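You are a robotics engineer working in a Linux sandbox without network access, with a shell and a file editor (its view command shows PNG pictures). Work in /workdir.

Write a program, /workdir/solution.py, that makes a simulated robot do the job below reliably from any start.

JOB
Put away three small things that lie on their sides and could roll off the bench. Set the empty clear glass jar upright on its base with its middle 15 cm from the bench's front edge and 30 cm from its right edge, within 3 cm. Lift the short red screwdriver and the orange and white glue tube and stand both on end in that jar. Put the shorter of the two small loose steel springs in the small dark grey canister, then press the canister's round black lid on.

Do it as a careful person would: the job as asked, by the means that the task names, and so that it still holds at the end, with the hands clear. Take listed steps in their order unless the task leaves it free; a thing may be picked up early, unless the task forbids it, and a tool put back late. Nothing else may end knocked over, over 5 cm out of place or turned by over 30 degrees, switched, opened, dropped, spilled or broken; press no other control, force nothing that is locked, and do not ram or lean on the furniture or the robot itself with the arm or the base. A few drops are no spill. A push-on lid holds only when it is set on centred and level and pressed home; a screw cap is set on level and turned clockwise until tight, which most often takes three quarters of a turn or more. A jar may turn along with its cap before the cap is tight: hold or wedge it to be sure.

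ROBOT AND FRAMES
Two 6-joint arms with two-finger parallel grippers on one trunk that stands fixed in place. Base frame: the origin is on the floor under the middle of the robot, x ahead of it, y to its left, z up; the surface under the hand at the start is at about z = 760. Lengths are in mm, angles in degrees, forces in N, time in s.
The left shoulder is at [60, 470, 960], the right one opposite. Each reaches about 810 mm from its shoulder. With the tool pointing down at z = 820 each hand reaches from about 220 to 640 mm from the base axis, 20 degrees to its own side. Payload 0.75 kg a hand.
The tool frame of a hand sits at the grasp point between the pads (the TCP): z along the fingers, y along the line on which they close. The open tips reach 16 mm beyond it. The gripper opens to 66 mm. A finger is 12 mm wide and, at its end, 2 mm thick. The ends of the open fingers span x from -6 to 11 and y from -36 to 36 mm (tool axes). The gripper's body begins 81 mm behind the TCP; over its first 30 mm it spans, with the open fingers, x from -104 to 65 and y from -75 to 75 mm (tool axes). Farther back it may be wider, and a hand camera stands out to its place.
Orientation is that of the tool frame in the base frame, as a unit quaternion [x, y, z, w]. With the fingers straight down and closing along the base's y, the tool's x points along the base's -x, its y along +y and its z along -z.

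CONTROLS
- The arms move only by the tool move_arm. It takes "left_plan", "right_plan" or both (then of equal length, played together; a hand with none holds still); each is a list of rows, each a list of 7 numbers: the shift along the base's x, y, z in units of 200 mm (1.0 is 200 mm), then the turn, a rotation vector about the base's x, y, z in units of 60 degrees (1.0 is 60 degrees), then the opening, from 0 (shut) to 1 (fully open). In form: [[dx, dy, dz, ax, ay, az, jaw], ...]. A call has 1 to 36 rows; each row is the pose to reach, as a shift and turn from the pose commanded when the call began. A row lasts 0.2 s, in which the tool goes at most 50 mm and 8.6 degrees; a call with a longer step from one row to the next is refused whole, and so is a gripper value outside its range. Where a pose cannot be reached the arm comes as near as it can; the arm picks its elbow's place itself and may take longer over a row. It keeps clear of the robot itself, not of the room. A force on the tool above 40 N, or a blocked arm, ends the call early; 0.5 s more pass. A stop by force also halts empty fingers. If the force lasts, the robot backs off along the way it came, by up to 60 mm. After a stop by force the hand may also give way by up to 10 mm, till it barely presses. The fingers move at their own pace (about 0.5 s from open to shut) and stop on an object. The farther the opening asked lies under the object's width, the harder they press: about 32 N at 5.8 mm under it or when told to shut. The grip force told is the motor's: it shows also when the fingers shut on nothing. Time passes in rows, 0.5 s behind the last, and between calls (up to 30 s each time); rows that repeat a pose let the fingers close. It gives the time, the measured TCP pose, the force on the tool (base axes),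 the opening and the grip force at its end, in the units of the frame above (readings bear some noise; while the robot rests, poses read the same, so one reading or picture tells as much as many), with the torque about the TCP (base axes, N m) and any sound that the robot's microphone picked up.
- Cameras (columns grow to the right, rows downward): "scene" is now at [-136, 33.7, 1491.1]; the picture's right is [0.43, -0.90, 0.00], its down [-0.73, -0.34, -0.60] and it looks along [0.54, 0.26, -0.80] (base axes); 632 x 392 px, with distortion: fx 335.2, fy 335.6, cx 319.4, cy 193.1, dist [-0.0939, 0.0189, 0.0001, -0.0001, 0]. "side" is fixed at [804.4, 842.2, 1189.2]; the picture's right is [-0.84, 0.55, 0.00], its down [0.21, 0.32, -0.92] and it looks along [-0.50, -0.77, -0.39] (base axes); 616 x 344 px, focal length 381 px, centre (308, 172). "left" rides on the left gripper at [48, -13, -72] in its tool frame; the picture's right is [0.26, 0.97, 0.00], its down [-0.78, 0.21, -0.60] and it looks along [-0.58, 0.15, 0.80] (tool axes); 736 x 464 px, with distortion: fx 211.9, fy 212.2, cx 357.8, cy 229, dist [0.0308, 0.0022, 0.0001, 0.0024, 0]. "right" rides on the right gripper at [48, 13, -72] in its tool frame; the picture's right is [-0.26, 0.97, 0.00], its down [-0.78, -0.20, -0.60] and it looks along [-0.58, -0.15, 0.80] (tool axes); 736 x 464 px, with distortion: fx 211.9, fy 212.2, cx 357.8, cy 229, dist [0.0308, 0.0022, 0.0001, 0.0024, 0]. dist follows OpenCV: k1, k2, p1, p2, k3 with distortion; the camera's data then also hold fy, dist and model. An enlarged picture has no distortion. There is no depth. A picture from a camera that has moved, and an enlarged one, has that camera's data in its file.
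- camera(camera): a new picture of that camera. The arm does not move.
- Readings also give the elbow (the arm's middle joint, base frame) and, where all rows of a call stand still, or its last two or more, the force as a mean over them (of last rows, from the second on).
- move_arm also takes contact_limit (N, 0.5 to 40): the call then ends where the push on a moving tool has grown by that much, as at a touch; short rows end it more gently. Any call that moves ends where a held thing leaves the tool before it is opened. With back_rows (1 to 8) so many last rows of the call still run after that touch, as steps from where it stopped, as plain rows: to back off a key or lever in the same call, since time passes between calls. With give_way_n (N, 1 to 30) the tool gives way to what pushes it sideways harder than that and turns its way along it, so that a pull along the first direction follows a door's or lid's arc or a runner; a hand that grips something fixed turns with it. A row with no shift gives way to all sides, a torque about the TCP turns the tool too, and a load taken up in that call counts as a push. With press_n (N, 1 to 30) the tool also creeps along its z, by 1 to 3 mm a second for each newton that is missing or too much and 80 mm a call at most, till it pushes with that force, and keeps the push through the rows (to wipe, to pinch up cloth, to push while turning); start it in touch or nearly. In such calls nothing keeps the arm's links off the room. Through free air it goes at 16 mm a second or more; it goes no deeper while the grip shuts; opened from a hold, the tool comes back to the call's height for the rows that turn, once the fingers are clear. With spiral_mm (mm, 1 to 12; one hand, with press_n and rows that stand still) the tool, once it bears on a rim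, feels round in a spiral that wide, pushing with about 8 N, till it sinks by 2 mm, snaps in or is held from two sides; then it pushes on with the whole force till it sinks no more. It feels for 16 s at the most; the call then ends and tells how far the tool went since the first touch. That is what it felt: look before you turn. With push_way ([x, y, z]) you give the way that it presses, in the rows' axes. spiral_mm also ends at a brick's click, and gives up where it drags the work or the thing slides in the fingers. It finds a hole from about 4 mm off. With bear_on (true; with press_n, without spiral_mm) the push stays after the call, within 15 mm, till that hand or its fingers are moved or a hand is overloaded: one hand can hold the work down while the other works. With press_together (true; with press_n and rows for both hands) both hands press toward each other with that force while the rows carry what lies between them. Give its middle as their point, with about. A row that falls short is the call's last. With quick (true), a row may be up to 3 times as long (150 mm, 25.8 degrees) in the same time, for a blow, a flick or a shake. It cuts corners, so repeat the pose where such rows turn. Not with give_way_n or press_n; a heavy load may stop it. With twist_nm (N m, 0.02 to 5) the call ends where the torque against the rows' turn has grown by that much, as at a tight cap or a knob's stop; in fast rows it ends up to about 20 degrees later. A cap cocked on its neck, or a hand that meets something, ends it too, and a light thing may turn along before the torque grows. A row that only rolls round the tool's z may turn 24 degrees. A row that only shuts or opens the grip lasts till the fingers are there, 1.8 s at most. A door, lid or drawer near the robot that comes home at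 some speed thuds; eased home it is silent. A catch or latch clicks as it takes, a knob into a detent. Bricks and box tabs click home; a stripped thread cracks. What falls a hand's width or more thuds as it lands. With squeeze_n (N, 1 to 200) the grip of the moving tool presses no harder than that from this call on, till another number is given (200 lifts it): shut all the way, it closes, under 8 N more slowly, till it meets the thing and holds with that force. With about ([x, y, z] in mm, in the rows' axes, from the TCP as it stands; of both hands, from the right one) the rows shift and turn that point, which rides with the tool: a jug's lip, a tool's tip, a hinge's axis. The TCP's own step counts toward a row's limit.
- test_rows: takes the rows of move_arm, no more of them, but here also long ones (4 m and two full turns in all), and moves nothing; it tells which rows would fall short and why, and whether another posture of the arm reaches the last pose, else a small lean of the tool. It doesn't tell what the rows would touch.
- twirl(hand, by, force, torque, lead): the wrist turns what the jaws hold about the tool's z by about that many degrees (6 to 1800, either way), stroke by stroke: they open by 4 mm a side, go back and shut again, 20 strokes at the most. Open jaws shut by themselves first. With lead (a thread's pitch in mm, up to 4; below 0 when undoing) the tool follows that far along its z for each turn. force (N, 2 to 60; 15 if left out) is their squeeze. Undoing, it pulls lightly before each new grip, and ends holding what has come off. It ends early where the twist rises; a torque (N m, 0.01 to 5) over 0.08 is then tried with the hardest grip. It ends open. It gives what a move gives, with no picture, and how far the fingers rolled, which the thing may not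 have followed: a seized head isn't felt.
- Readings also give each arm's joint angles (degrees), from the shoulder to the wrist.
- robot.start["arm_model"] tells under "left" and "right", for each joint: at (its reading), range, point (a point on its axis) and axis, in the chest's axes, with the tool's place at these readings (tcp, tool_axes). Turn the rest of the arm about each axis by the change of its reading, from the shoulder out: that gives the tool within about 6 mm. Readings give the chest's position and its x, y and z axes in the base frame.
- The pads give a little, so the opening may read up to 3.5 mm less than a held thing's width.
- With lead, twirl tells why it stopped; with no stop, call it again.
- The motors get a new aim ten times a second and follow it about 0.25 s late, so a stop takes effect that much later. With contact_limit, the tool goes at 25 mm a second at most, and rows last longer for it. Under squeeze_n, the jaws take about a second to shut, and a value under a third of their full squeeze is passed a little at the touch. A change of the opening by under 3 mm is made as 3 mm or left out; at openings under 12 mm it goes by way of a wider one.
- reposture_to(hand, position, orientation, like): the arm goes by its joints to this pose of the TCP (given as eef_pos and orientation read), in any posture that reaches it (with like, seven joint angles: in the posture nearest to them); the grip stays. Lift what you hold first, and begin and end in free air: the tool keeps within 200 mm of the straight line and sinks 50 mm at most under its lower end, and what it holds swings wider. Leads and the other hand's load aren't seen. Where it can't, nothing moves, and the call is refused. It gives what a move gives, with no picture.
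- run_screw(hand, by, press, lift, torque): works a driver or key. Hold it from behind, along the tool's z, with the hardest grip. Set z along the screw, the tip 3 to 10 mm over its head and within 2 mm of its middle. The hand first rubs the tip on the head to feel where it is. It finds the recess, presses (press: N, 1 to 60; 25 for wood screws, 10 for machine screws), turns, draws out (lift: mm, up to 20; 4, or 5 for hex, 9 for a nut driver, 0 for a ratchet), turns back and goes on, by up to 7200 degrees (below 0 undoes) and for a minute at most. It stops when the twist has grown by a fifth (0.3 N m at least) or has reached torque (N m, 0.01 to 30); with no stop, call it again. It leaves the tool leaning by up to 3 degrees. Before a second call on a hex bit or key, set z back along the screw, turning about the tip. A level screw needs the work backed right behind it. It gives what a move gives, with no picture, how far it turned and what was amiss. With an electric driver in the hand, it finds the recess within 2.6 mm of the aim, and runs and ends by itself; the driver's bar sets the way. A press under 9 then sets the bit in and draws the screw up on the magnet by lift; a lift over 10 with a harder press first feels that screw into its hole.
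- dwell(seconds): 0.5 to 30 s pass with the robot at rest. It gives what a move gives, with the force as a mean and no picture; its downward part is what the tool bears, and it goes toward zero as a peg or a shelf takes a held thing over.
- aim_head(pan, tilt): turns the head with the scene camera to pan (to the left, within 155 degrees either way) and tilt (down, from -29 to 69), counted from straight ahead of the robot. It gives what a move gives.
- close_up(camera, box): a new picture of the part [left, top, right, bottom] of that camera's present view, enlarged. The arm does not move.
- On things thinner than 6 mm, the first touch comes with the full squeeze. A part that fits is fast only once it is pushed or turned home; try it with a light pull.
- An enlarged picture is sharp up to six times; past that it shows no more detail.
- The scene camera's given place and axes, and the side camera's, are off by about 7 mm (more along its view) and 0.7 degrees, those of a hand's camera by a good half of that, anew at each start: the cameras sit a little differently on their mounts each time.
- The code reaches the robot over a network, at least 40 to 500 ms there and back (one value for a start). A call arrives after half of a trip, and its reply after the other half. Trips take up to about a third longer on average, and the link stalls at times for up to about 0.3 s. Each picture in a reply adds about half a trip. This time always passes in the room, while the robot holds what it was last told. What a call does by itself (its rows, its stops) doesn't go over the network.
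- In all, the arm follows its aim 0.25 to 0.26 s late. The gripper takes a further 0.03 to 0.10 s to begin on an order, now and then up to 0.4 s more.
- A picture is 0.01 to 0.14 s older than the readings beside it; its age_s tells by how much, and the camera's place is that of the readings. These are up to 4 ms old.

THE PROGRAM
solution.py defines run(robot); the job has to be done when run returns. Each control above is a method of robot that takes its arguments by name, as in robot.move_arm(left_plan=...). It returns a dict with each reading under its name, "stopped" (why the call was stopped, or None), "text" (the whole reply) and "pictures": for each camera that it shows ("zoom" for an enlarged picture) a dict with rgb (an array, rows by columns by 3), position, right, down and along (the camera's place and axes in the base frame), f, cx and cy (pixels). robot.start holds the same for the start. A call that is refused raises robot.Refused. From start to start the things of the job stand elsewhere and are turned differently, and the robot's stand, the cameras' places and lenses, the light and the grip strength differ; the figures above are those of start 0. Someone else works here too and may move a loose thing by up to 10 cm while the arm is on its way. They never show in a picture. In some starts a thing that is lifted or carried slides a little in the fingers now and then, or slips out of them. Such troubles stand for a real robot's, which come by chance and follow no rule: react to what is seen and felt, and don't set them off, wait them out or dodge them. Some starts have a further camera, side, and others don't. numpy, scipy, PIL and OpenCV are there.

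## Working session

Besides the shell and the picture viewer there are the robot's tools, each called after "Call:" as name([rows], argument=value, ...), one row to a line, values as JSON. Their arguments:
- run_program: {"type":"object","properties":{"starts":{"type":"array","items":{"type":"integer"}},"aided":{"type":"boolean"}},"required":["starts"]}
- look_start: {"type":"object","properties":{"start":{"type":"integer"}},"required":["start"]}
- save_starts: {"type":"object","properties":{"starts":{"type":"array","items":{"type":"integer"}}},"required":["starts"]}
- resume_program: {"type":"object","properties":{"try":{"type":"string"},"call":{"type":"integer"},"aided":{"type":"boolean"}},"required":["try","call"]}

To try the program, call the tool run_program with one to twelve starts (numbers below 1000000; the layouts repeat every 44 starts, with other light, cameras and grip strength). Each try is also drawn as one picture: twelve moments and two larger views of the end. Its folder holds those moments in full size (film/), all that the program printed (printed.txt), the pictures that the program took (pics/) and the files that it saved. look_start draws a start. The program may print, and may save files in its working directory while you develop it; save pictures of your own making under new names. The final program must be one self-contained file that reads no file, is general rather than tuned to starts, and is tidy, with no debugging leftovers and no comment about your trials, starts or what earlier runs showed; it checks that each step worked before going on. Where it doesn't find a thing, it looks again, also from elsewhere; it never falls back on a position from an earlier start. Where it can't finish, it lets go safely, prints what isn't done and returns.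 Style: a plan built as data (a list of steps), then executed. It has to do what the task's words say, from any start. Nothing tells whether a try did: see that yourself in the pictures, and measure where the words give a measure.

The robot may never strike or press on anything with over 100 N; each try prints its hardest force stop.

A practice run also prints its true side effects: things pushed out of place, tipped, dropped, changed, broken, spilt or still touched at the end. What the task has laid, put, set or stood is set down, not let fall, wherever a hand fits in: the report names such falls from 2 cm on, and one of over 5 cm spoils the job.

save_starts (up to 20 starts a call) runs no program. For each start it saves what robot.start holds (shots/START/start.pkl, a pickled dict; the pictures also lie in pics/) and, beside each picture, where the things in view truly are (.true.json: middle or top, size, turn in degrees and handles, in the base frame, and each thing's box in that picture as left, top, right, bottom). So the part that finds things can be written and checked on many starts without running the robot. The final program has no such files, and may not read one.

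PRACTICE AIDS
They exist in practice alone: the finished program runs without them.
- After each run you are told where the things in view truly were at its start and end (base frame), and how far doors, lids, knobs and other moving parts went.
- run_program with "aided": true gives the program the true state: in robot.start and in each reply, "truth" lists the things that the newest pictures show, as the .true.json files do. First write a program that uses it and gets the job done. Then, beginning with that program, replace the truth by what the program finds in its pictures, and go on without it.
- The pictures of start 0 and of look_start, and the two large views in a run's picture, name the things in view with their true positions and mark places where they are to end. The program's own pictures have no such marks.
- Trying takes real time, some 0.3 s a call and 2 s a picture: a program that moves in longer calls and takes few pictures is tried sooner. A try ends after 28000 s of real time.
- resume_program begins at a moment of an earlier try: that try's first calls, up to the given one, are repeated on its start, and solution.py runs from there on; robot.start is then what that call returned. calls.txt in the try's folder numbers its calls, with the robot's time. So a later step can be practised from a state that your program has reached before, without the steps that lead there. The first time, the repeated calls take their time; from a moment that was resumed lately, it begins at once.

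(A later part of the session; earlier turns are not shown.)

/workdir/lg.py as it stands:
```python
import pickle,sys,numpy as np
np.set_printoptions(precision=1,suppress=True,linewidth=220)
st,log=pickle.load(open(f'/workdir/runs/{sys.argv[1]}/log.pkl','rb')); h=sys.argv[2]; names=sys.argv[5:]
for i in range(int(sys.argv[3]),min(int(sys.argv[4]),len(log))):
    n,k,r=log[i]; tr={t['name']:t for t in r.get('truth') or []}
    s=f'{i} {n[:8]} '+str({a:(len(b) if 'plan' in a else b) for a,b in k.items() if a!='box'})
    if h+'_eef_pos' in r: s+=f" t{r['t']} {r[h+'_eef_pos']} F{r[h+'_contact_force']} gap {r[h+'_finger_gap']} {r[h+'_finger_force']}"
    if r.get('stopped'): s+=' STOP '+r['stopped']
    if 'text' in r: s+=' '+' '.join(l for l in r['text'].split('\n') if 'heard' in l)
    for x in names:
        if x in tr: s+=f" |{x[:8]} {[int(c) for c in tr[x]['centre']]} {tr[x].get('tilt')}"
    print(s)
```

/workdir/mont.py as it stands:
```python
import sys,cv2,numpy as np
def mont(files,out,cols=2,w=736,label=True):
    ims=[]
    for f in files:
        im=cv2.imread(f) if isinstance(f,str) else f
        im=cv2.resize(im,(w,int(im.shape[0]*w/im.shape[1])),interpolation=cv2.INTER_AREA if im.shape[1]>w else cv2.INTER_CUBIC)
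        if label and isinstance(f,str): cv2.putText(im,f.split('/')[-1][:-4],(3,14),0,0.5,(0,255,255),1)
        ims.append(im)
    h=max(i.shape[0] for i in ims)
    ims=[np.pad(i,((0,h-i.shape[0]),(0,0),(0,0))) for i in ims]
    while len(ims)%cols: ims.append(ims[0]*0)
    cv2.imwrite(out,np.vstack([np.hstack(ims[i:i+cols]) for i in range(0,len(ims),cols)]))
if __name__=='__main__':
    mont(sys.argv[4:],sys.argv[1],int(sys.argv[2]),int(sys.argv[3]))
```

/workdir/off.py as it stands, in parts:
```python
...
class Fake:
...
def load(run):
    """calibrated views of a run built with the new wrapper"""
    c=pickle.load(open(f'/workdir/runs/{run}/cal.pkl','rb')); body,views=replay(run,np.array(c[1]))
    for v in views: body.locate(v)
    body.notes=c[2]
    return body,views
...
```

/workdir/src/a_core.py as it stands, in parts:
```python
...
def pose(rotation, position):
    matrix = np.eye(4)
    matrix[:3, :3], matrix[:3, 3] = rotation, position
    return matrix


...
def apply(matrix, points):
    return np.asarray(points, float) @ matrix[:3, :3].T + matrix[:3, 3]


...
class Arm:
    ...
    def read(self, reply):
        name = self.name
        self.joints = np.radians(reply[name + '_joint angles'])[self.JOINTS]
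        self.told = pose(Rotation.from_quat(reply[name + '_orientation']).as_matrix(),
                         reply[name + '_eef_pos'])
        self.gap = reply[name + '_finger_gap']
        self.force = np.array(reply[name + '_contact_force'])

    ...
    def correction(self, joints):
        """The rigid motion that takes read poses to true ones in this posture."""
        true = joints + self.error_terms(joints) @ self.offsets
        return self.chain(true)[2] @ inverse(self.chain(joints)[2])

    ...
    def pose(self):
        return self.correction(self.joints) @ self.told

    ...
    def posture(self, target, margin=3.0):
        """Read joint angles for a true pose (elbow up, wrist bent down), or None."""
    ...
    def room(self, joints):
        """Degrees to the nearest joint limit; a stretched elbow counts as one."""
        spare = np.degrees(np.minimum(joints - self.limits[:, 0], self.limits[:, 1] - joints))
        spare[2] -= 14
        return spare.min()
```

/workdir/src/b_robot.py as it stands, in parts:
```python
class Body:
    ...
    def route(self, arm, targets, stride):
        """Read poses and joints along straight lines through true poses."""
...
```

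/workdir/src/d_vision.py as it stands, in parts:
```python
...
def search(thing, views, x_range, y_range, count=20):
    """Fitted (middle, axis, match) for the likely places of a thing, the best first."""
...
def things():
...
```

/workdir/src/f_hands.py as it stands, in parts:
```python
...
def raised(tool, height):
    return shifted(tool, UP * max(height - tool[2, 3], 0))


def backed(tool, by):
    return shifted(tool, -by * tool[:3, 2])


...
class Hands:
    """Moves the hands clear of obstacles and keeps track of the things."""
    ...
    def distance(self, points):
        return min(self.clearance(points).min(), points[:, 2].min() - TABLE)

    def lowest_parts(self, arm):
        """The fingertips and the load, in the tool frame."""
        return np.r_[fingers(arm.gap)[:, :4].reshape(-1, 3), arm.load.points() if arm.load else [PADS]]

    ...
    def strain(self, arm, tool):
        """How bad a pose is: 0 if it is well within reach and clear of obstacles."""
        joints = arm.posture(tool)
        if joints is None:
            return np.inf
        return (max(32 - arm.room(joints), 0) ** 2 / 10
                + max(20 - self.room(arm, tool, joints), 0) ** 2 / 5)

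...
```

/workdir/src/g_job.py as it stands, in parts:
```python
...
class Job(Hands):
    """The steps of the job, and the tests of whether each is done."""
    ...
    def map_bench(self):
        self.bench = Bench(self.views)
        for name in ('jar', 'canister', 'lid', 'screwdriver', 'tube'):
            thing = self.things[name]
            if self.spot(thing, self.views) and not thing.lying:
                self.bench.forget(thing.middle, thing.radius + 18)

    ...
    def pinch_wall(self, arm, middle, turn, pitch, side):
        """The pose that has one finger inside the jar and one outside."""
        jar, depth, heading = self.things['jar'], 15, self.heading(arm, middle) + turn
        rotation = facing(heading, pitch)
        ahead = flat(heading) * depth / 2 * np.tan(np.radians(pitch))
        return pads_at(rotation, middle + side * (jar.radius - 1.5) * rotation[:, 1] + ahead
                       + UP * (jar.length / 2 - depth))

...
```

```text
truly, at the start (base frame, mm): glass jar middle [412.0, -54.0, 792.0], turned 11.0 degrees; workbench end top [300.0, 0.0, 760.0], turned -90.0 degrees; short screwdriver middle [582.0, 403.0, 770.0], turned -99.0 degrees; glue tube middle [585.0, 439.0, 767.0], turned 23.0 degrees; short spring middle [586.0, 305.0, 764.0], turned -69.0 degrees; canister middle [303.0, -20.0, 784.0], turned -27.0 degrees; soldering iron middle [409.0, 295.0, 837.0], turned 28.0 degrees; handle rest middle [289.0, 230.0, 808.0], turned -152.0 degrees; slip-joint pliers handle middle [395.0, 246.0, 768.0], turned to 0.0 degrees (shut 0.0, open 28.0); slip-joint pliers middle [405.0, 272.0, 768.0], turned -155.0 degrees; cloth tape middle [479.0, 146.0, 784.0], turned -90.0 degrees; canister lid middle [320.0, -110.0, 763.0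], turned -90.0 degrees; lid middle [542.0, -59.0, 824.0], turned -155.0 degrees; long spring middle [506.0, 217.0, 764.0], turned -55.0 degrees; insulating tape middle [393.0, 408.0, 786.0], turned -90.0 degrees; insulating tape middle [402.0, 395.0, 768.0], turned -90.0 degrees
truly, at the end (base frame, mm): glass jar middle [358.0, 104.0, 792.0], turned 17.0 degrees; workbench end top [300.0, 0.0, 760.0], turned -90.0 degrees; short screwdriver middle [354.0, 119.0, 811.0], turned -139.0 degrees; glue tube middle [356.0, 95.0, 795.0], turned 110.0 degrees; short spring middle [300.0, -27.0, 777.0], turned -139.0 degrees; canister middle [301.0, -25.0, 784.0], turned -27.0 degrees; insulating tape middle [393.0, 408.0, 786.0], turned -90.0 degrees; guitar string middle [351.0, 609.0, 767.0]; soldering iron middle [410.0, 295.0, 836.0], turned 28.0 degrees; insulating tape middle [402.0, 395.0, 768.0], turned -90.0 degrees; long-nose pliers middle [467.0, 464.0, 766.0], turned -173.0 degrees; long-nose pliers handle middle [449.0, 448.0, 766.0], turned to -0.0 degrees (shut 0.0, open 28.0); sixth tuner key middle [509.0, 551.0, 795.0], turned to -0.0 degrees (shut 0.0, open 360.0); large screwdriver middle [541.0, 548.0, 773.0], turned -65.0 degrees; guitar string middle [352.0, 677.0, 777.0]; fifth tuner key middle [536.0, 537.0, 795.0], turned to -0.0 degrees (shut 0.0, open 360.0)
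truly, parts that move: slip-joint pliers handle turns from 0 (shut) to 28 (open) degrees: 0 at the start, 0 to 0 on the way, 0 at the end; long-nose pliers handle turns from 0 (shut) to 28 (open) degrees: -0 at the start, -0 to -0 on the way, -0 at the end; sixth tuner key turns from 0 (shut) to 360 (open) degrees: -0 at the start, -0 to -0 on the way, -0 at the end; fifth tuner key turns from 0 (shut) to 360 (open) degrees: -0 at the start, -0 to -0 on the way, -0 at the end; fourth tuner key turns from 0 (shut) to 360 (open) degrees: -0 at the start, -0 to -0 on the way, -0 at the end; third tuner key turns from 0 (shut) to 360 (open) degrees: -0 at the start, -0 to -0 on the way, -0 at the end; second tuner key turns from 0 (shut) to 360 (open) degrees: -0 at the start, -0 to -0 on the way, -0 at the end; first tuner key turns from 0 (shut) to 360 (open) degrees: -0 at the start, -0 to -0 on the way, -0 at the end
Could not stand the glue tube in the jar at this try: the fingers did not get down beside the glue tube.
real s 1115

start 111: the program ran to its end; ended at 637 s after 338 calls; force stops 0; side effects: none; picture: runs/022_start111/film.png
truly, at the start (base frame, mm): glass jar middle [447.0, -11.0, 792.0], turned -77.0 degrees; workbench end top [300.0, 50.0, 760.0], turned -90.0 degrees; short screwdriver middle [582.0, 453.0, 770.0], turned -99.0 degrees; glue tube middle [585.0, 489.0, 767.0], turned 23.0 degrees; short spring middle [586.0, 354.0, 764.0], turned -69.0 degrees; canister middle [265.0, 70.0, 784.0], turned -42.0 degrees; soldering iron middle [409.0, 345.0, 837.0], turned 28.0 degrees; canister lid middle [320.0, -60.0, 763.0], turned -90.0 degrees; slip-joint pliers middle [405.0, 322.0, 768.0], turned -155.0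 degrees; lid middle [542.0, -9.0, 824.0], turned -155.0 degrees; slip-joint pliers handle middle [395.0, 296.0, 768.0], turned to 0.0 degrees (shut 0.0, open 28.0); insulating tape middle [393.0, 458.0, 786.0], turned -90.0 degrees; handle rest middle [289.0, 280.0, 808.0], turned -152.0 degrees; iron stand middle [494.0, 405.0, 807.0], turned -165.0 degrees; insulating tape middle [402.0, 445.0, 768.0], turned -90.0 degrees; tape scrap middle [447.0, 432.0, 766.0], turned -90.0 degrees
truly, at the end (base frame, mm): glass jar middle [357.0, 153.0, 792.0], turned -72.0 degrees; workbench end top [300.0, 50.0, 760.0], turned -90.0 degrees; short screwdriver middle [347.0, 162.0, 811.0], turned 111.0 degrees; glue tube middle [364.0, 144.0, 795.0], turned 107.0 degrees; short spring middle [266.0, 72.0, 777.0], turned -135.0 degrees; canister middle [265.0, 69.0, 784.0], turned -41.0 degrees; soldering iron middle [409.0, 345.0, 837.0], turned 28.0 degrees; insulating tape middle [393.0, 458.0, 786.0], turned -90.0 degrees; insulating tape middle [402.0, 445.0, 768.0], turned -90.0 degrees; long-nose pliers handle middle [449.0, 498.0, 766.0], turned to -0.0 degrees (shut 0.0, open 28.0); long-nose pliers middle [468.0, 514.0, 766.0], turned -173.0 degrees; tape scrap middle [447.0, 432.0, 766.0], turned -90.0 degrees; large screwdriver middle [541.0, 598.0, 773.0], turned -65.0 degrees; sixth tuner key middle [509.0, 600.0, 795.0], turned to -0.0 degrees (shut 0.0, open 360.0); guitar string middle [351.0, 659.0, 767.0]; iron stand middle [494.0, 405.0, 807.0], turned -165.0 degrees
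truly, parts that move: slip-joint pliers handle turns from 0 (shut) to 28 (open) degrees: 0 at the start, 0 to 0 on the way, 0 at the end; long-nose pliers handle turns from 0 (shut) to 28 (open) degrees: -0 at the start, -0 to -0 on the way, -0 at the end; sixth tuner key turns from 0 (shut) to 360 (open) degrees: -0 at the start, -0 to -0 on the way, -0 at the end; second tuner key turns from 0 (shut) to 360 (open) degrees: -0 at the start, -0 to -0 on the way, -0 at the end; third tuner key turns from 0 (shut) to 360 (open) degrees: -0 at the start, -0 to -0 on the way, -0 at the end; first tuner key turns from 0 (shut) to 360 (open) degrees: -0 at the start, -0 to -0 on the way, -0 at the end; fourth tuner key turns from 0 (shut) to 360 (open) degrees: -0 at the start, -0 to -0 on the way, -0 at the end; fifth tuner key turns from 0 (shut) to 360 (open) degrees: -0 at the start, -0 to -0 on the way, -0 at the end
real s 1116
```

```bash
cd /workdir && cat > st.py <<'EOF'
# per-start verdict from the log's truth (aided runs)
import sys,glob,pickle,numpy as np,re
for d in sorted(glob.glob(f'/workdir/runs/{sys.argv[1]}_start*'),key=lambda s:int(s.split('start')[-1])):
    try: st,log=pickle.load(open(d+'/log.pkl','rb'))
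    except Exception as e: print(d,'no log'); continue
    T={}; snd=[]
    for i,(n,k,r) in enumerate(log):
        for t in r.get('truth') or []: T[t['name']]=t
        if r.get('heard'): snd.append(f"{i}:{r['heard']}")
    notes=open(d+'/notes.txt').read()
    f=lambda n:(f"{np.round(T[n]['centre']).astype(int).tolist()}/{T[n].get('tilt')}" if n in T else '?').replace(' ','')
    print(d.split('/')[-1],len(log),*[n[:6]+f(n) for n in ('glass jar','short screwdriver','glue tube','short spring','canister lid')],snd,'glint',re.findall(r'glint (\S+)',notes),'push',re.findall(r'push (\d+) snap',notes))
    for l in notes.split('\n'):
        if re.search('TROUBLE|LOST|STOPPED',l): print('     ',l[:150])
EOF
python3 st.py 022; cat runs/022_start108/notes.txt | cut -c1-220 | head -24
```

```text
022_start100 328 glass [360,98,792]/0 short [353,111,811]/180 glue t[365,92,795]/180 short [292,-30,777]/180 canist[291,-33,809]/0 ['314:snap'] glint ['1.05'] push ['12']
022_start101 318 glass [359,104,792]/0 short [352,116,811]/180 glue t[364,95,795]/180 short [294,22,777]/0 canist[292,17,809]/0 ['304:snap'] glint ['1.03'] push ['8']
022_start102 322 glass [365,112,792]/0 short [360,126,811]/180 glue t[365,106,795]/180 short [272,16,777]/180 canist[270,12,809]/0 ['308:snap'] glint ['0.83'] push ['12']
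      98 TROUBLE something is in the way of the right hand
022_start103 322 glass [360,103,792]/0 short [353,115,811]/180 glue t[365,96,795]/180 short [238,27,777]/0 canist[236,22,809]/0 ['308:snap'] glint ['1.06'] push ['12']
022_start104 498 glass [358,150,792]/0 short [348,160,811]/180 glue t[366,144,795]/180 short [302,18,777]/30 canist[302,21,809]/0 ['484:snap'] glint ['0.08', '0.49', '0.94'] push ['20']
      314 TROUBLE not all stayed in the canister
      446 TROUBLE the short spring was not found
022_start105 319 glass [365,116,792]/0 short [356,127,811]/180 glue t[369,110,795]/180 short [335,29,777]/180 canist[335,28,809]/0 ['305:snap'] glint ['1.89'] push ['8']
022_start106 334 glass [357,100,792]/0 short [350,112,811]/180 glue t[360,93,795]/180 short [252,-76,777]/180 canist[251,-80,809]/0 ['308:snap'] glint ['0.81'] push ['12']
022_start107 316 glass [359,100,792]/0 short [351,112,811]/180 glue t[365,95,795]/180 short [323,-4,777]/0 canist[322,-6,809]/0 ['302:snap'] glint ['1.45'] push ['12']
022_start108 95 glass [468,-69,792]/0 short [632,403,770]/83 glue t[635,439,767]/90 short [636,304,764]/90 canist[370,-110,763]/0 [] glint [] push []
      88 TROUBLE the right hand has no free way
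      90 TROUBLE the right hand has no free way
      91 TROUBLE the right hand has no free way
      92 TROUBLE the right hand has no free way
      93 TROUBLE the right hand has no free way
      94 TROUBLE the right hand has no free way
022_start109 344 glass [356,99,792]/0 short [351,112,811]/180 glue t[357,91,795]/180 short [300,53,777]/180 canist[298,50,809]/0 ['330:snap'] glint ['1.81'] push ['12']
      99 TROUBLE something is in the way of the left hand
022_start110 336 glass [358,104,792]/0 short [354,119,811]/180 glue t[356,95,795]/180 short [300,-27,777]/154 canist[301,-25,809]/0 ['322:snap'] glint ['0.87'] push ['8']
      160 TROUBLE the fingers did not get down beside the glue tube
022_start111 338 glass [357,153,792]/0 short [347,162,811]/180 glue t[364,144,795]/180 short [266,72,777]/180 canist[265,69,809]/0 ['324:snap'] glint ['1.59'] push ['12']
0 == look over the bench
76 spot glass jar [([465.0, -70.0], 0.64), ([316.0, 211.0], 0.38), ([593.0, 2.0], 0.37)] [468.0, -69.0, 792.0] tilt 0
76 spot canister [([282.0, 20.0], 0.68), ([583.0, -62.0], 0.39), ([787.0, 51.0], 0.34)] [285.0, 20.0, 784.0] tilt 0
76 spot canister lid [([366.0, -111.0], 0.77), ([591.0, 13.0], 0.44), ([601.0, 400.0], 0.36)] [370.0, -110.0, 763.0] tilt 0
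76 spot screwdriver [([631.0, 402.0], 0.62), ([485.0, 467.0], 0.38), ([466.0, 465.0], 0.34)] [632.0, 403.0, 770.0] tilt 83
76 spot glue tube [([632.0, 441.0], 0.54), ([640.0, 423.0], 0.25), ([625.0, 457.0], 0.24)] [635.0, 439.0, 767.0] tilt 90
76 touch the bench cost 0.6 [('left', 'h-47 p0 r0', 29, 24)]
80 touch left 1.7 [ 0.2 -0.1 10.1]
81 touch the bench cost 8.4 [('right', 'h55 p15 r0', 29, 35)]
86 touch right 3.7 [1.3 1.6 9. ]
87 spot glass jar [([465.0, -68.0], 0.66), ([446.0, 393.0], 0.36), ([595.0, 3.0], 0.36)] [468.0, -69.0, 792.0] tilt 0
87 spot canister [([283.0, 21.0], 0.7), ([582.0, -62.0], 0.39), ([785.0, 51.0], 0.35)] [285.0, 20.0, 784.0] tilt 0
87 spot canister lid [([366.0, -110.0], 0.78), ([589.0, 12.0], 0.44), ([601.0, 400.0], 0.38)] [370.0, -110.0, 763.0] tilt 0
87 spot screwdriver [([630.0, 402.0], 0.67), ([485.0, 467.0], 0.38), ([466.0, 464.0], 0.33)] [632.0, 403.0, 770.0] tilt 83
87 spot glue tube [([632.0, 441.0], 0.61), ([640.0, 424.0], 0.29), ([623.0, 457.0], 0.25)] [635.0, 439.0, 767.0] tilt 90
87 == set the jar at its place
87 carry the jar cost 25.2 [('right', 'h70 p40 r0', 36, 22), ('right', 'h59 p40 r0', 20, 36)]
88 TROUBLE the right hand has no free way
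89 == set the jar at its place
89 carry the jar cost 25.2 [('right', 'h70 p40 r0', 36, 22), ('right', 'h59 p40 r0', 20, 36)]
90 TROUBLE the right hand has no free way
90 == set the jar at its place
90 carry the jar cost 25.2 [('right', 'h70 p40 r0', 36, 22), ('right', 'h59 p40 r0', 20, 36)]
91 TROUBLE the right hand has no free way
```

```bash
cd /workdir && for s in 102 109; do echo; echo $s; awk '$1>=87 && $1<=125' runs/022_start$s/notes.txt | grep -v spot | cut -c1-200; done; python3 lg.py 022_start102 right 88 101 'glass jar'; python3 lg.py 022_start109 left 88 102 'glass jar'
```

```text
102
87 == set the jar at its place
87 carry the jar cost 12.5 [('right', 'h49 p40 r0', 34, 30), ('right', 'h62 p40 r0', 25, 32)]
90 refit glass jar 0.43 by [-0.5  0.   0. ] vs truth [-0.6, -3.3, 0.5] tilt 0/0
91   settle 1 1.1
92   settle 1 0.5
93 grip glass jar gap 5.5 of 4 33.2 force [4.2 4.8 6.3]
93 find a way for the jar cost 6.0 [('right', 'h49 p41 r0', 37, 68), ('right', 'h55 p40 r0', 33, 55), ('right', 'h62 p40 r0', 27, 50)]
98 TROUBLE something is in the way of the right hand
99 down [ 1.5  4.7 16.9] [-1.5 -5.8 13. ] 
101 == stand the screwdriver in the jar
101 take the screwdriver cost 40 False
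101 take the screwdriver cost 9.6 [('left', 'h7 p5 r-14', 27, 20)]
101 reach into the glass jar cost 13.2 [('right', 'h62 p39 r0', 27, 47)]
101 take the screwdriver cost 9.6 [('left', 'h7 p5 r-14', 27, 20)]
101 take the screwdriver cost 9.6 [('left', 'h7 p5 r-14', 27, 20)]
105 refit screwdriver 0.62 by [ 0.4 -0.2  0. ] vs truth [3.2, -3.2, 0.2] tilt 84/83
106   settle 1 1.0
107 refit screwdriver 0.6 by [-0.6 -0.2  0. ] vs truth [2.6, -3.3, 0.2] tilt 84/83
109   settle 1 0.7
110 down [-0.7 -0.1 -0.2] [2.8 0.4 9.3] 
111 grip screwdriver gap 21.5 of 19.6 32.9 force [0.6 1.7 7.2]
112 pass the screwdriver on cost 1.0 [('left', 'h-90 p70 r0', 36, 42), ('right', 'h90 p70 r0', 40, 44)]
118 inspect screwdriver 0.33 [-1.9  0.5 -0.5] 3.3 gap 19.9 vs truth [2.6, -3.5, -2.5] tilt 34/147
120   settle 2 1.1
123 inspect screwdriver 0.34 [-0.9 -0.1 -1.2] 2.1 gap 19.9 vs truth [1.5, -2.8, -2.2] tilt 36/147

109
87 == set the jar at its place
87 carry the jar cost 13.4 [('left', 'h-57 p40 r0', 27, 30), ('left', 'h-26 p40 r0', 44, 35)]
91 refit glass jar 0.51 by [ 1.2 -0.2  0. ] vs truth [2.4, -1.9, 0.5] tilt 0/0
92   settle 1 1.7
93   settle 1 1.9
94 grip glass jar gap 5.4 of 4 19.9 force [-0.3  1.4  7.1]
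94 find a way for the jar cost 4.9 [('left', 'h-57 p40 r-0', 28, 54), ('left', 'h-42 p40 r-0', 39, 62), ('left', 'h-26 p40 r0', 47, 38)]
99 TROUBLE something is in the way of the left hand
100 down [ 1.1 -5.7 15. ] [-7.8  7.6 19.9] 
102 == stand the screwdriver in the jar
102 take the screwdriver cost 40 False
102 take the screwdriver cost 4.9 [('left', 'h7 p5 r-7', 27, 23)]
102 reach into the glass jar cost 10.2 [('right', 'h61 p33 r0', 28, 50)]
102 take the screwdriver cost 4.9 [('left', 'h7 p5 r-7', 27, 23)]
102 take the screwdriver cost 4.9 [('left', 'h7 p5 r-7', 27, 23)]
105 refit screwdriver 0.59 by [-0.4  0.   0. ] vs truth [4.4, -2.5, 0.2] tilt 84/83
106   settle 1 1.5
107 refit screwdriver 0.54 by [ 0.2 -0.4  0. ] vs truth [4.5, -2.9, 0.2] tilt 84/83
111   settle 3 0.9
112 down [ 2.1 -0.8  2.8] [-8.9 -0.2  4.7] 
113 grip screwdriver gap 18.7 of 19.6 20.2 force [-7.   1.1  5.1]
114 pass the screwdriver on cost 1.0 [('left', 'h-90 p67 r0', 38, 51), ('right', 'h90 p67 r0', 47, 44)]
120 inspect screwdriver 0.39 [-5.2  4.1 -1.6] 1.2 gap 16.3 vs truth [2.2, -1.0, -0.8] tilt 36/146
121   settle 1 1.5
124 inspect screwdriver 0.4 [-1.3  0.8  0.1] 0.7 gap 16.0 vs truth [2.3, -1.9, -1.4] tilt 36/146
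88 move_arm {'right_plan': 5} t226.4 [382.2, -60.9, 902.3] F[11.2, 13.9, -4.6] gap 19.9 0.0 |glass ja [446, -28, 792] 0
89 close_up {'camera': 'right'} |glass ja [446, -28, 792] 0
90 move_arm {'right_plan': 5} t228.2 [423.9, -13.8, 856.6] F[-11.1, -13.8, 2.0] gap 19.9 0.0 |glass ja [446, -28, 792] 0
91 move_arm {'right_plan': 3} t229.4 [424.8, -14.2, 827.2] F[3.2, 3.6, 6.6] gap 19.9 0.0 |glass ja [446, -28, 792] 0
92 move_arm {'right_plan': 2, 'squeeze_n': 200} t230.6 [424.9, -13.8, 827.2] F[4.2, 4.8, 6.3] gap 5.5 33.2 |glass ja [443, -30, 794] 4
93 move_arm {'right_plan': 3} t231.9 [422.9, -13.8, 841.2] F[-2.1, -1.0, -11.4] gap 5.5 32.8 |glass ja [441, -29, 808] 3
94 move_arm {'right_plan': 9} t234.3 [338.4, 108.1, 845.3] F[-8.6, -21.3, 1.8] gap 2.9 33.4 |glass ja [364, 101, 794] 1
95 move_arm {'right_plan': 2} t235.3 [339.3, 110.1, 844.2] F[0.0, -1.1, 9.5] gap 2.7 33.2 |glass ja [365, 103, 793] 1
96 move_arm {'right_plan': 2} t236.3 [339.0, 111.8, 843.9] F[3.8, 5.3, 11.5] gap 2.7 32.8 |glass ja [365, 104, 794] 2
97 move_arm {'right_plan': 2} t237.3 [338.3, 112.0, 843.9] F[5.8, 9.6, 12.9] gap 2.7 32.9 |glass ja [365, 104, 794] 3
98 move_arm {'right_plan': 5} t238.9 [340.1, 116.5, 844.0] F[-1.5, -5.8, 13.0] gap 2.7 32.8 |glass ja [366, 109, 794] 4
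99 move_arm {'right_plan': 2} t240.7 [339.7, 116.9, 844.3] F[-0.8, -1.4, 0.9] gap 16.7 0.1 |glass ja [367, 108, 792] 0
100 move_arm {'right_plan': 11} t243.5 [338.1, 118.6, 942.2] F[-1.1, -1.0, -10.1] gap 16.7 0.0 |glass ja [367, 108, 792] 0
88 move_arm {'right_plan': 14} t249.9 [321.3, 498.6, 1069.2] F[1.1, 1.3, -0.6] gap 20.1 0.1 |glass ja [403, -60, 792] 0
89 move_arm {'left_plan': 15} t253.8 [348.0, -11.2, 893.2] F[-7.8, 12.3, 3.2] gap 20.1 0.1 |glass ja [403, -60, 792] 0
90 close_up {'camera': 'left'} |glass ja [403, -60, 792] 0
91 move_arm {'left_plan': 5} t256.1 [382.2, -68.0, 848.4] F[-11.1, 17.0, 1.7] gap 20.1 0.1 |glass ja [403, -60, 792] 0
92 move_arm {'left_plan': 3} t257.5 [382.0, -67.5, 820.8] F[1.9, -3.3, 6.7] gap 20.1 0.1 |glass ja [403, -60, 792] 0
93 move_arm {'left_plan': 2, 'squeeze_n': 200} t258.9 [383.1, -67.3, 820.6] F[-0.3, 1.4, 7.1] gap 5.4 19.9 |glass ja [401, -59, 794] 3
94 move_arm {'left_plan': 3} t260.3 [383.1, -68.7, 838.8] F[-0.4, 0.4, -9.2] gap 2.0 19.7 |glass ja [402, -62, 793] 1
95 move_arm {'left_plan': 9} t262.9 [356.1, 85.6, 843.7] F[8.3, -12.1, -8.7] gap 2.0 19.7 |glass ja [359, 100, 793] 2
96 move_arm {'left_plan': 2} t264.1 [356.9, 80.4, 842.0] F[-4.9, 9.9, 10.9] gap 2.0 20.5 |glass ja [360, 98, 794] 3
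97 move_arm {'left_plan': 2} t265.3 [357.0, 78.3, 841.8] F[-7.0, 7.6, 13.3] gap 2.0 20.0 |glass ja [360, 97, 795] 5
98 move_arm {'left_plan': 2} t266.5 [356.8, 79.1, 840.4] F[-1.1, -4.3, 14.3] gap 2.4 19.8 |glass ja [359, 97, 794] 4
99 move_arm {'left_plan': 5} t268.3 [358.6, 73.2, 839.8] F[-7.8, 7.6, 19.9] gap 2.4 19.9 |glass ja [360, 94, 797] 10
100 move_arm {'left_plan': 2} t269.7 [358.3, 78.9, 824.4] F[-1.5, 0.2, 6.0] gap 16.7 0.0 |glass ja [359, 95, 793] 1
101 move_arm {'left_plan': 11} t272.7 [355.9, 78.6, 939.6] F[0.4, -0.3, -9.8] gap 16.7 0.0 |glass ja [358, 95, 792] 0
```

```bash
cd /workdir && awk '$1>=290 && $1<=320 || $1>=446' runs/022_start104/notes.txt | cut -c1-210; ls runs/022_start104/pics | tail -60 | tr '\n' ' '
```

```text
291 inspect short spring 0.32 [-0.1  2.6  0.7] -1.7 gap 7.0 vs truth [9.3, 3.2, 1.2] tilt 27/29
291 reach into the canister cost 1.3 [('right', 'h63 p25 r0', 35, 61)]
291 look at the canister cost 4.2 [('right', 'h63 p25 r0', 37, 92)]
295 inspect short spring 0.39 [ 0.2 -3.9 -0.5] 1.0 gap 7.0 vs truth [9.4, -0.0, 2.4] tilt 1/2
296 refit canister 0.68 by [-0.7 -1.2  0. ] vs truth [9.8, 1.8, 0.5] tilt 0/0
296 reach into the canister cost 0.0 [('right', 'h63 p26 r0', 35, 58)]
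302   settle 6 1.1
304   settle 2 0.6
305 down [ 0.7 -0.8 -0.5] [2.4 1.2 5.6] 
306 held [307.0, 26.0, 799.0] tilt 2 vessel [305.0, 22.0, 785.0] tilt 0
309 after [303.0, 18.0, 777.0] tilt 29 vessel [302.0, 20.0, 784.0] tilt 0
311 look at the canister cost 4.5 [('right', 'h63 p20 r0', 38, 98)]
313 refit canister 0.61 by [-2.5 -3.9  0. ] vs truth [10.3, 1.8, 0.5] tilt 0/0
314 glint 0.08
314 TROUBLE not all stayed in the canister
315 == put the short spring in the canister
317 look at the canister cost 4.2 [('right', 'h63 p20 r0', 40, 96)]
319 refit canister 0.61 by [0.1 0.1 0. ] vs truth [10.4, 1.9, 0.5] tilt 0/0
320 glint 0.49
320 look round cost 3.3 [('right', 'h63 p20 r0', 43, 105)]
446 refit short spring 0.14 by [7.4 6.  0. ] vs truth [112.1, 405.5, -12.7] tilt 90/29
446 TROUBLE the short spring was not found
447 == put the short spring in the canister
449 look at the canister cost 4.7 [('left', 'h-61 p0 r0', 34, 89)]
451 refit canister 0.58 by [1.3 1.2 0. ] vs truth [11.7, 3.2, 0.5] tilt 0/0
452 glint 0.94
452 == press the lid on the canister
452 bring the lid to the canister cost 5.3 [('right', 'h57 p15 r0', 35, 39), ('right', 'h63 p15 r0', 30, 60)]
456 refit canister lid 0.56 by [-0.2  0.7  0. ] vs truth [10.3, 1.7, 0.5] tilt 0/0
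457   settle 1 2.0
458 refit canister lid 0.58 by [-0.1 -1.4  0. ] vs truth [10.2, 0.4, 0.5] tilt 0/0
463   settle 5 0.6
464 down [-0.9 -0.7 -0.1] [-0.2 -0.6 13.3] 
465 grip canister lid gap 34.3 of 35.4 32.9 force [ 3.8  0.4 13.7]
466 reach the canister cost 0.6 [('right', 'h63 p15 r0', 31, 63)]
466 look at the canister cost 5.3 [('right', 'h63 p15 r0', 27, 80)]
469 inspect canister lid 0.58 [0.  1.1 1.1] 0.0 gap 34.3 vs truth [9.2, 0.6, -0.3] tilt 0/0
470 refit canister 0.69 by [-1.5 -1.2  0. ] vs truth [10.2, 1.9, 0.5] tilt 0/0
470 reach the canister cost 0.1 [('right', 'h63 p15 r0', 31, 63)]
472   settle 2 0.8
480   settle 8 1.6
480 before [305.0, 20.0, 817.0] tilt 1 vessel [302.0, 20.0, 784.0] tilt 0
481 down [ 1.4  0.3 -0.1] [-0.1 -0.8  6.7] 
482   push 8  None [ 0.7  0.8 -0.9] [ 0.6  0.2 11.9] 34.3 [304.0, 21.0, 812.0] tilt 1 vessel [302.0, 21.0, 784.0] tilt 1
483   push 12  None [-0.1  0.9 -1.2] [ 2.3  1.  13.5] 34.3 [303.0, 22.0, 811.0] tilt 2 vessel [302.0, 21.0, 784.0] tilt 2
484   push 16  None [-0.8  1.4 -0.9] [ 5.3  8.7 17.7] 34.3 [302.0, 22.0, 812.0] tilt 3 vessel [301.0, 21.0, 785.0] tilt 3
485   push 20 snap None [-1.  -0.3 -4.5] [ 2.2  4.7 14.7] 34.3 [302.0, 21.0, 808.0] tilt 2 vessel [302.0, 20.0, 784.0] tilt 0
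488 look at the canister lid cost 4.8 [('right', 'h63 p20 r0', 39, 96)]
490 refit canister lid 0.67 by [-1.2  0.6  0. ] vs truth [9.0, 1.5, 0.3] tilt 0/0
490 after [302.0, 21.0, 809.0] tilt 0 vessel [302.0, 21.0, 784.0] tilt 0
490 == look over the result
492 look at the glass jar cost 2.6 [('left', 'h-46 p0 r0', 42, 111)]
495 refit glass jar 0.59 by [ 0. -0.  0.] vs truth [10.7, 2.9, 0.5] tilt 0/0
497 on end screwdriver 0.36 vs truth [9.1, 2.7, 0.0] tilt 0/180
497 on end glue tube 0.26 vs truth [9.9, 2.4, -2.4] tilt 0/180
453_right.json 453_right.png 455_right.json 455_right.png 457_right.json 457_right.png 459_right.json 459_right.png 461_right.json 461_right.png 463_right.json 463_right.png 465_right.json 465_right.png 468_right.json 468_right.png 470_right.json 470_right.png 472_right.json 472_right.png 474_right.json 474_right.png 477_zoom.json 477_zoom.png 479_zoom.json 479_zoom.png 481_zoom.json 481_zoom.png 483_zoom.json 483_zoom.png 485_zoom.json 485_zoom.png 488_zoom.json 488_zoom.png 490_zoom.json 490_zoom.png 492_zoom.json 492_zoom.png 497_zoom.json 497_zoom.png 498_zoom.json 498_zoom.png 502_zoom.json 502_zoom.png 504_zoom.json 504_zoom.png 514_zoom.json 514_zoom.png 515_zoom.json 515_zoom.png 516_zoom.json 516_zoom.png 537_zoom.json 537_zoom.png 542_zoom.json 542_zoom.png 543_zoom.json 543_zoom.png 544_zoom.json 544_zoom.png 
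```

```bash
cd /workdir && cat > jar1.py <<'EOF'
import sys,glob,pickle,numpy as np,re
for d in sorted(sum((glob.glob(f'/workdir/runs/{r}_start*') for r in sys.argv[1:]),[])):
    try: st,log=pickle.load(open(d+'/log.pkl','rb')); notes=open(d+'/notes.txt').read()
    except Exception as e: continue
    m=re.search(r'(\d+) grip glass jar',notes); c=re.findall(r"carry the jar cost \S+ \[\('(\w+)', '([^']*)'.*?\('\w+', '([^']*)'",notes)
    if not m: continue
    i=int(m.group(1))-1; h=c[0][0]; s=''
    for n,k,r in log[i:i+9]:
        t={t['name']:t for t in r.get('truth') or []}.get('glass jar')
        if h+'_finger_gap' not in r: continue
        if r[h+'_finger_gap']>10: break
        s+=f" | {r[h+'_finger_gap']} dz{r[h+'_eef_pos'][2]-t['centre'][2]:.0f} z{t['centre'][2]:.0f} t{t['tilt']}" if t else ' | ?'
    print(d.split('/')[-1],c[0],log[i][2][h+'_finger_force'],s)
EOF
python3 jar1.py 015 016 017 018 022
```

```text
Traceback (most recent call last):
  File "/workdir/jar1.py", line 7, in <module>
    i=int(m.group(1))-1; h=c[0][0]; s=''
                           ~^^^
IndexError: list index out of range
```

```bash
cd /workdir && cat > t41.py <<'EOF'
exec(open('off.py').read())
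body,views=load('022_start104')
ims=[]
for v in views:
    if v.index in (313,319,451):
        f=f'v/g{v.index}.png'; cv2.imwrite(f,v.rgb[...,::-1]); ims.append(f)
print(ims)
EOF
python3 t41.py && python3 mont.py v/m.png 3 600 v/g313.png v/g319.png v/g451.png
```

```text
['v/g313.png', 'v/g319.png', 'v/g451.png']
```

View /workdir/v/m.png

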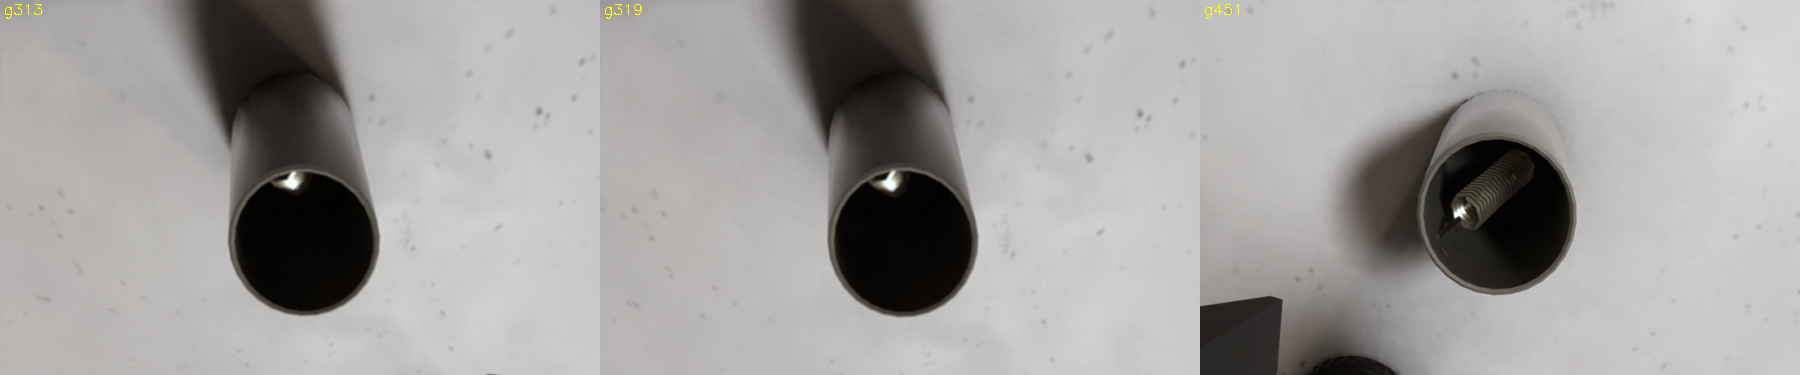

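```bash
cd /workdir && sed -i 's/if not m: continue/if not m or not c: continue/' jar1.py && python3 jar1.py 016 017 018 022
```

```text
018_start44 ('left', 'h-59 p30 r0', 'h-52 p30 r0') 33.7  | 4.3 dz35 z793 t1 | 4.3 dz35 z807 t1 | 4.3 dz35 z810 t1 | 4.3 dz35 z802 t1 | 4.3 dz35 z793 t1
018_start46 ('right', 'h45 p40 r0', 'h58 p40 r0') 33.5  | 4.8 dz32 z794 t1 | 4.8 dz33 z810 t1 | 4.8 dz33 z808 t1 | 4.8 dz33 z798 t1 | 4.8 dz33 z793 t1
018_start48 ('right', 'h45 p40 r0', 'h58 p40 r0') 30.5  | 5.5 dz32 z793 t2 | 5.5 dz31 z805 t2 | 5.5 dz31 z812 t2 | 5.5 dz31 z799 t2 | 5.5 dz31 z793 t2
018_start51 ('left', 'h-51 p30 r0', 'h-45 p30 r0') 33.0  | 4.5 dz32 z793 t2 | 4.5 dz32 z807 t1 | 4.5 dz33 z814 t1 | 4.5 dz32 z801 t1 | 4.5 dz32 z793 t1
018_start68 ('right', 'h44 p40 r0', 'h57 p40 r0') 21.8  | 4.7 dz35 z793 t1 | 4.7 dz35 z809 t1 | 0.0 dz53 z792 t0 | 0.0 dz53 z792 t0 | 0.0 dz161 z792 t0 | 0.0 dz184 z792 t0 | 0.0 dz184 z792 t0
018_start80 ('left', 'h-51 p20 r0', 'h-46 p20 r0') 22.4  | 3.5 dz29 z793 t0 | 3.5 dz29 z807 t1 | 3.5 dz29 z814 t1 | 3.5 dz29 z803 t1 | 3.5 dz29 z794 t1
022_start100 ('right', 'h45 p35 r0', 'h62 p35 r0') 32.8  | 5.2 dz29 z793 t2 | 5.2 dz28 z810 t2 | 5.2 dz28 z811 t2 | 5.2 dz28 z801 t2 | 5.2 dz29 z793 t2
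022_start101 ('left', 'h-59 p30 r0', 'h-51 p30 r0') 32.6  | 4.4 dz28 z793 t1 | 4.4 dz28 z804 t1 | 4.4 dz29 z813 t1 | 4.4 dz29 z804 t1 | 4.4 dz29 z793 t1
022_start102 ('right', 'h49 p40 r0', 'h62 p40 r0') 33.2  | 5.5 dz33 z794 t4 | 5.5 dz33 z808 t3 | 2.9 dz51 z794 t1 | 2.7 dz51 z793 t1 | 2.7 dz50 z794 t2 | 2.7 dz50 z794 t3 | 2.7 dz50 z794 t4
022_start103 ('right', 'h49 p40 r0', 'h62 p40 r0') 31.5  | 5.5 dz34 z793 t1 | 5.5 dz35 z807 t2 | 5.5 dz36 z811 t1 | 5.5 dz36 z800 t1 | 5.5 dz36 z793 t1
022_start104 ('left', 'h-51 p25 r0', 'h-46 p25 r0') 33.4  | 4.2 dz28 z793 t1 | 4.2 dz28 z807 t1 | 3.9 dz28 z814 t1 | 3.9 dz28 z803 t2 | 3.9 dz28 z794 t2
022_start105 ('right', 'h47 p40 r0', 'h63 p40 r0') 33.0  | 5.4 dz34 z793 t2 | 5.4 dz34 z806 t2 | 4.6 dz35 z809 t6 | 4.6 dz34 z798 t6 | 4.6 dz34 z796 t7
022_start106 ('right', 'h45 p40 r0', 'h62 p40 r0') 32.8  | 6.0 dz27 z794 t3 | 5.8 dz27 z810 t3 | 5.8 dz28 z809 t2 | 5.8 dz28 z800 t2 | 5.8 dz29 z793 t2
022_start107 ('left', 'h-57 p40 r0', 'h-26 p40 r0') 21.0  | 5.5 dz30 z796 t9 | 3.9 dz31 z808 t11 | 3.9 dz29 z815 t13 | 3.9 dz29 z805 t13 | 3.9 dz29 z798 t13
022_start109 ('left', 'h-57 p40 r0', 'h-26 p40 r0') 19.9  | 5.4 dz27 z794 t3 | 2.0 dz46 z793 t1 | 2.0 dz51 z793 t2 | 2.0 dz48 z794 t3 | 2.0 dz47 z795 t5 | 2.4 dz46 z794 t4 | 2.4 dz43 z797 t10
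022_start110 ('left', 'h-56 p30 r0', 'h-51 p30 r0') 32.9  | 4.5 dz31 z793 t1 | 4.3 dz31 z807 t0 | 4.3 dz33 z812 t1 | 4.3 dz33 z801 t1 | 4.3 dz33 z793 t1
022_start111 ('left', 'h-51 p30 r0', 'h-47 p30 r0') 33.4  | 3.6 dz34 z793 t1 | 3.6 dz34 z805 t1 | 3.6 dz34 z811 t1 | 3.6 dz35 z801 t1 | 3.6 dz34 z793 t1
```

```bash
cd /workdir && cat > t42.py <<'EOF'
exec(open('off.py').read())
body,views=load('022_start108')
V=[v for v in views if v.index<76 and (v.zoom or v.camera!='scene')]
J=Job(Fake(body.robot.start)); J.body=body; J.arms=list(body.arms.values()); J.views=V
Hands.note=lambda s,*a:None; Hands.true=lambda s,t:''; Hands.angles=lambda s,t:''
J.map_bench()
jar=J.things['jar']; arm=body.arms['right']; print(arm.pose[:3,3],arm.gap)
for pitch in (30,35,40,45,50):
  for side in (-1,1):
    for turn in (0,-25,25):
        t=J.pinch_wall(arm,jar.middle,turn,pitch,side); o=backed(t,-75/t[2,2]); j=arm.posture(t); jo=arm.posture(o)
        print(pitch,side,turn,round(J.strain(arm,t),1),round(J.strain(arm,o),1), jo is not None and round(J.room(arm,o,jo)), round(J.distance(apply(o,J.lowest_parts(arm)))))
t=J.pinch_wall(arm,jar.middle,25,40,1); target=backed(t,-75/t[2,2])
for side in (-1,1):
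  t=J.pinch_wall(arm,jar.middle,25,40,side); target=backed(t,-75/t[2,2])
  for height in (0,880,930,990,1060):
    way=[raised(arm.pose,height),raised(target,height),target]
    try: path=body.route(arm,way,15)
    except Trouble as e: print(height,e); continue
    tools=[(arm.correction(j)@t,j) for t,j in path]
    print(side,height,[round(J.room(arm,t,j)) for t,j in tools],[round(J.distance(apply(t,J.lowest_parts(arm)))) for t,j in tools])
EOF
OMP_NUM_THREADS=1 python3 t42.py
```

```text
[ 303.4 -377.8 1062.2] 20.1
30 -1 0 101.2 101.2 -3 60
30 -1 -25 18.0 17.7 11 60
30 -1 25 290.6 101.2 -3 60
30 1 0 0.0 0.0 32 60
30 1 -25 0.4 0.0 69 60
30 1 25 0.0 101.2 -2 60
35 -1 0 101.2 101.2 -3 62
35 -1 -25 18.1 6.1 14 62
35 -1 25 335.8 101.2 -3 62
35 1 0 0.0 0.0 32 62
35 1 -25 0.1 0.0 70 62
35 1 25 0.0 101.2 -2 62
40 -1 0 inf 101.2 -2 57
40 -1 -25 19.0 0.0 29 65
40 -1 25 551.3 101.2 -2 58
40 1 0 inf 0.0 32 65
40 1 -25 0.0 0.0 75 65
40 1 25 0.0 101.2 -2 65
45 -1 0 inf inf False 50
45 -1 -25 16.7 0.0 47 70
45 -1 25 488.8 101.2 -3 48
45 1 0 inf inf False 70
45 1 -25 0.0 0.0 84 70
45 1 25 0.7 101.2 -3 70
50 -1 0 inf inf False 42
50 -1 -25 19.0 0.0 66 75
50 -1 25 384.2 101.2 -2 36
50 1 0 inf inf False 78
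50 1 -25 0.1 0.0 96 78
50 1 25 6.9 101.2 -2 62
-1 0 [145, 136, 127, 120, 113, 108, 103, 100, 95, 88, 79, 65, 52, 40, 28, 15, 6, 2, -2, -2, -3, -2, -3, -3] [205, 191, 177, 164, 151, 138, 126, 113, 98, 84, 71, 57, 44, 31, 21, 13, 5, 4, 13, 25, 36, 47, 58, 58]
-1 880 [145, 136, 127, 120, 113, 108, 103, 100, 95, 88, 79, 65, 52, 40, 28, 15, 6, 2, -2, -2, -3, -2, -3, -3] [205, 191, 177, 164, 151, 138, 126, 113, 98, 84, 71, 57, 44, 31, 21, 13, 5, 4, 13, 25, 36, 47, 58, 58]
-1 930 [145, 136, 127, 119, 113, 108, 103, 100, 97, 94, 83, 70, 56, 42, 29, 16, 6, 6, 6, 1, -3, -2, -3, -3, -3, -3] [205, 191, 178, 164, 151, 138, 126, 113, 99, 85, 71, 57, 44, 31, 20, 12, 5, 3, 13, 24, 35, 47, 58, 58, 58, 58]
-1 990 [145, 135, 125, 117, 110, 105, 101, 97, 94, 93, 87, 75, 64, 55, 47, 42, 28, 13, 6, 6, 5, 2, -2, -2, -3, -3, -3, -3] [205, 190, 175, 161, 147, 133, 118, 104, 88, 73, 58, 43, 29, 17, 9, 4, 7, 20, 33, 45, 58, 58, 58, 58, 58, 58, 58, 58]
-1 1060 [145, 135, 126, 117, 110, 105, 100, 97, 94, 93, 93, 92, 92, 92, 89, 80, 73, 69, 67, 66, 64, 50, 36, 22, 9, 3, -2, -2, -2, -3, -3, -3] [205, 190, 177, 163, 149, 135, 122, 109, 94, 80, 66, 54, 43, 36, 31, 27, 28, 34, 43, 53, 65, 60, 58, 58, 58, 58, 58, 58, 58, 58, 58, 58]
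1 0 [145, 136, 128, 121, 116, 112, 108, 104, 96, 87, 79, 71, 61, 49, 39, 27, 14, 2, -2, -3, -2, -3, -3, -3] [205, 192, 180, 168, 156, 145, 133, 121, 108, 97, 86, 76, 68, 61, 56, 50, 48, 48, 50, 55, 62, 70, 65, 65]
1 880 [145, 136, 128, 121, 116, 112, 108, 104, 96, 87, 79, 71, 61, 49, 39, 27, 14, 2, -2, -3, -2, -3, -3, -3] [205, 192, 180, 168, 156, 145, 133, 121, 108, 97, 86, 76, 68, 61, 56, 50, 48, 48, 50, 55, 62, 70, 65, 65]
1 930 [145, 136, 127, 120, 115, 111, 106, 102, 99, 96, 84, 70, 56, 44, 35, 29, 21, 9, -1, -2, -2, -2, -2, -2, -2] [205, 191, 179, 166, 154, 143, 130, 117, 104, 92, 81, 71, 63, 57, 52, 48, 47, 49, 53, 60, 70, 80, 80, 74, 65]
1 990 [145, 135, 127, 119, 114, 109, 105, 101, 97, 94, 93, 80, 69, 60, 54, 49, 45, 37, 30, 20, 15, 2, -2, -3, -3, -2, -2, -2] [205, 191, 178, 165, 153, 140, 127, 113, 100, 87, 76, 66, 59, 53, 48, 46, 48, 52, 59, 69, 80, 80, 80, 80, 80, 80, 77, 65]
1 1060 [145, 135, 126, 118, 112, 108, 103, 99, 96, 94, 93, 93, 93, 94, 90, 82, 76, 72, 70, 71, 58, 46, 36, 26, 12, -2, -2, -2, -3, -2, -2] [205, 191, 178, 165, 152, 140, 127, 113, 100, 88, 78, 70, 64, 59, 56, 55, 58, 64, 74, 85, 81, 80, 80, 80, 80, 80, 80, 80, 80, 78, 65]
```

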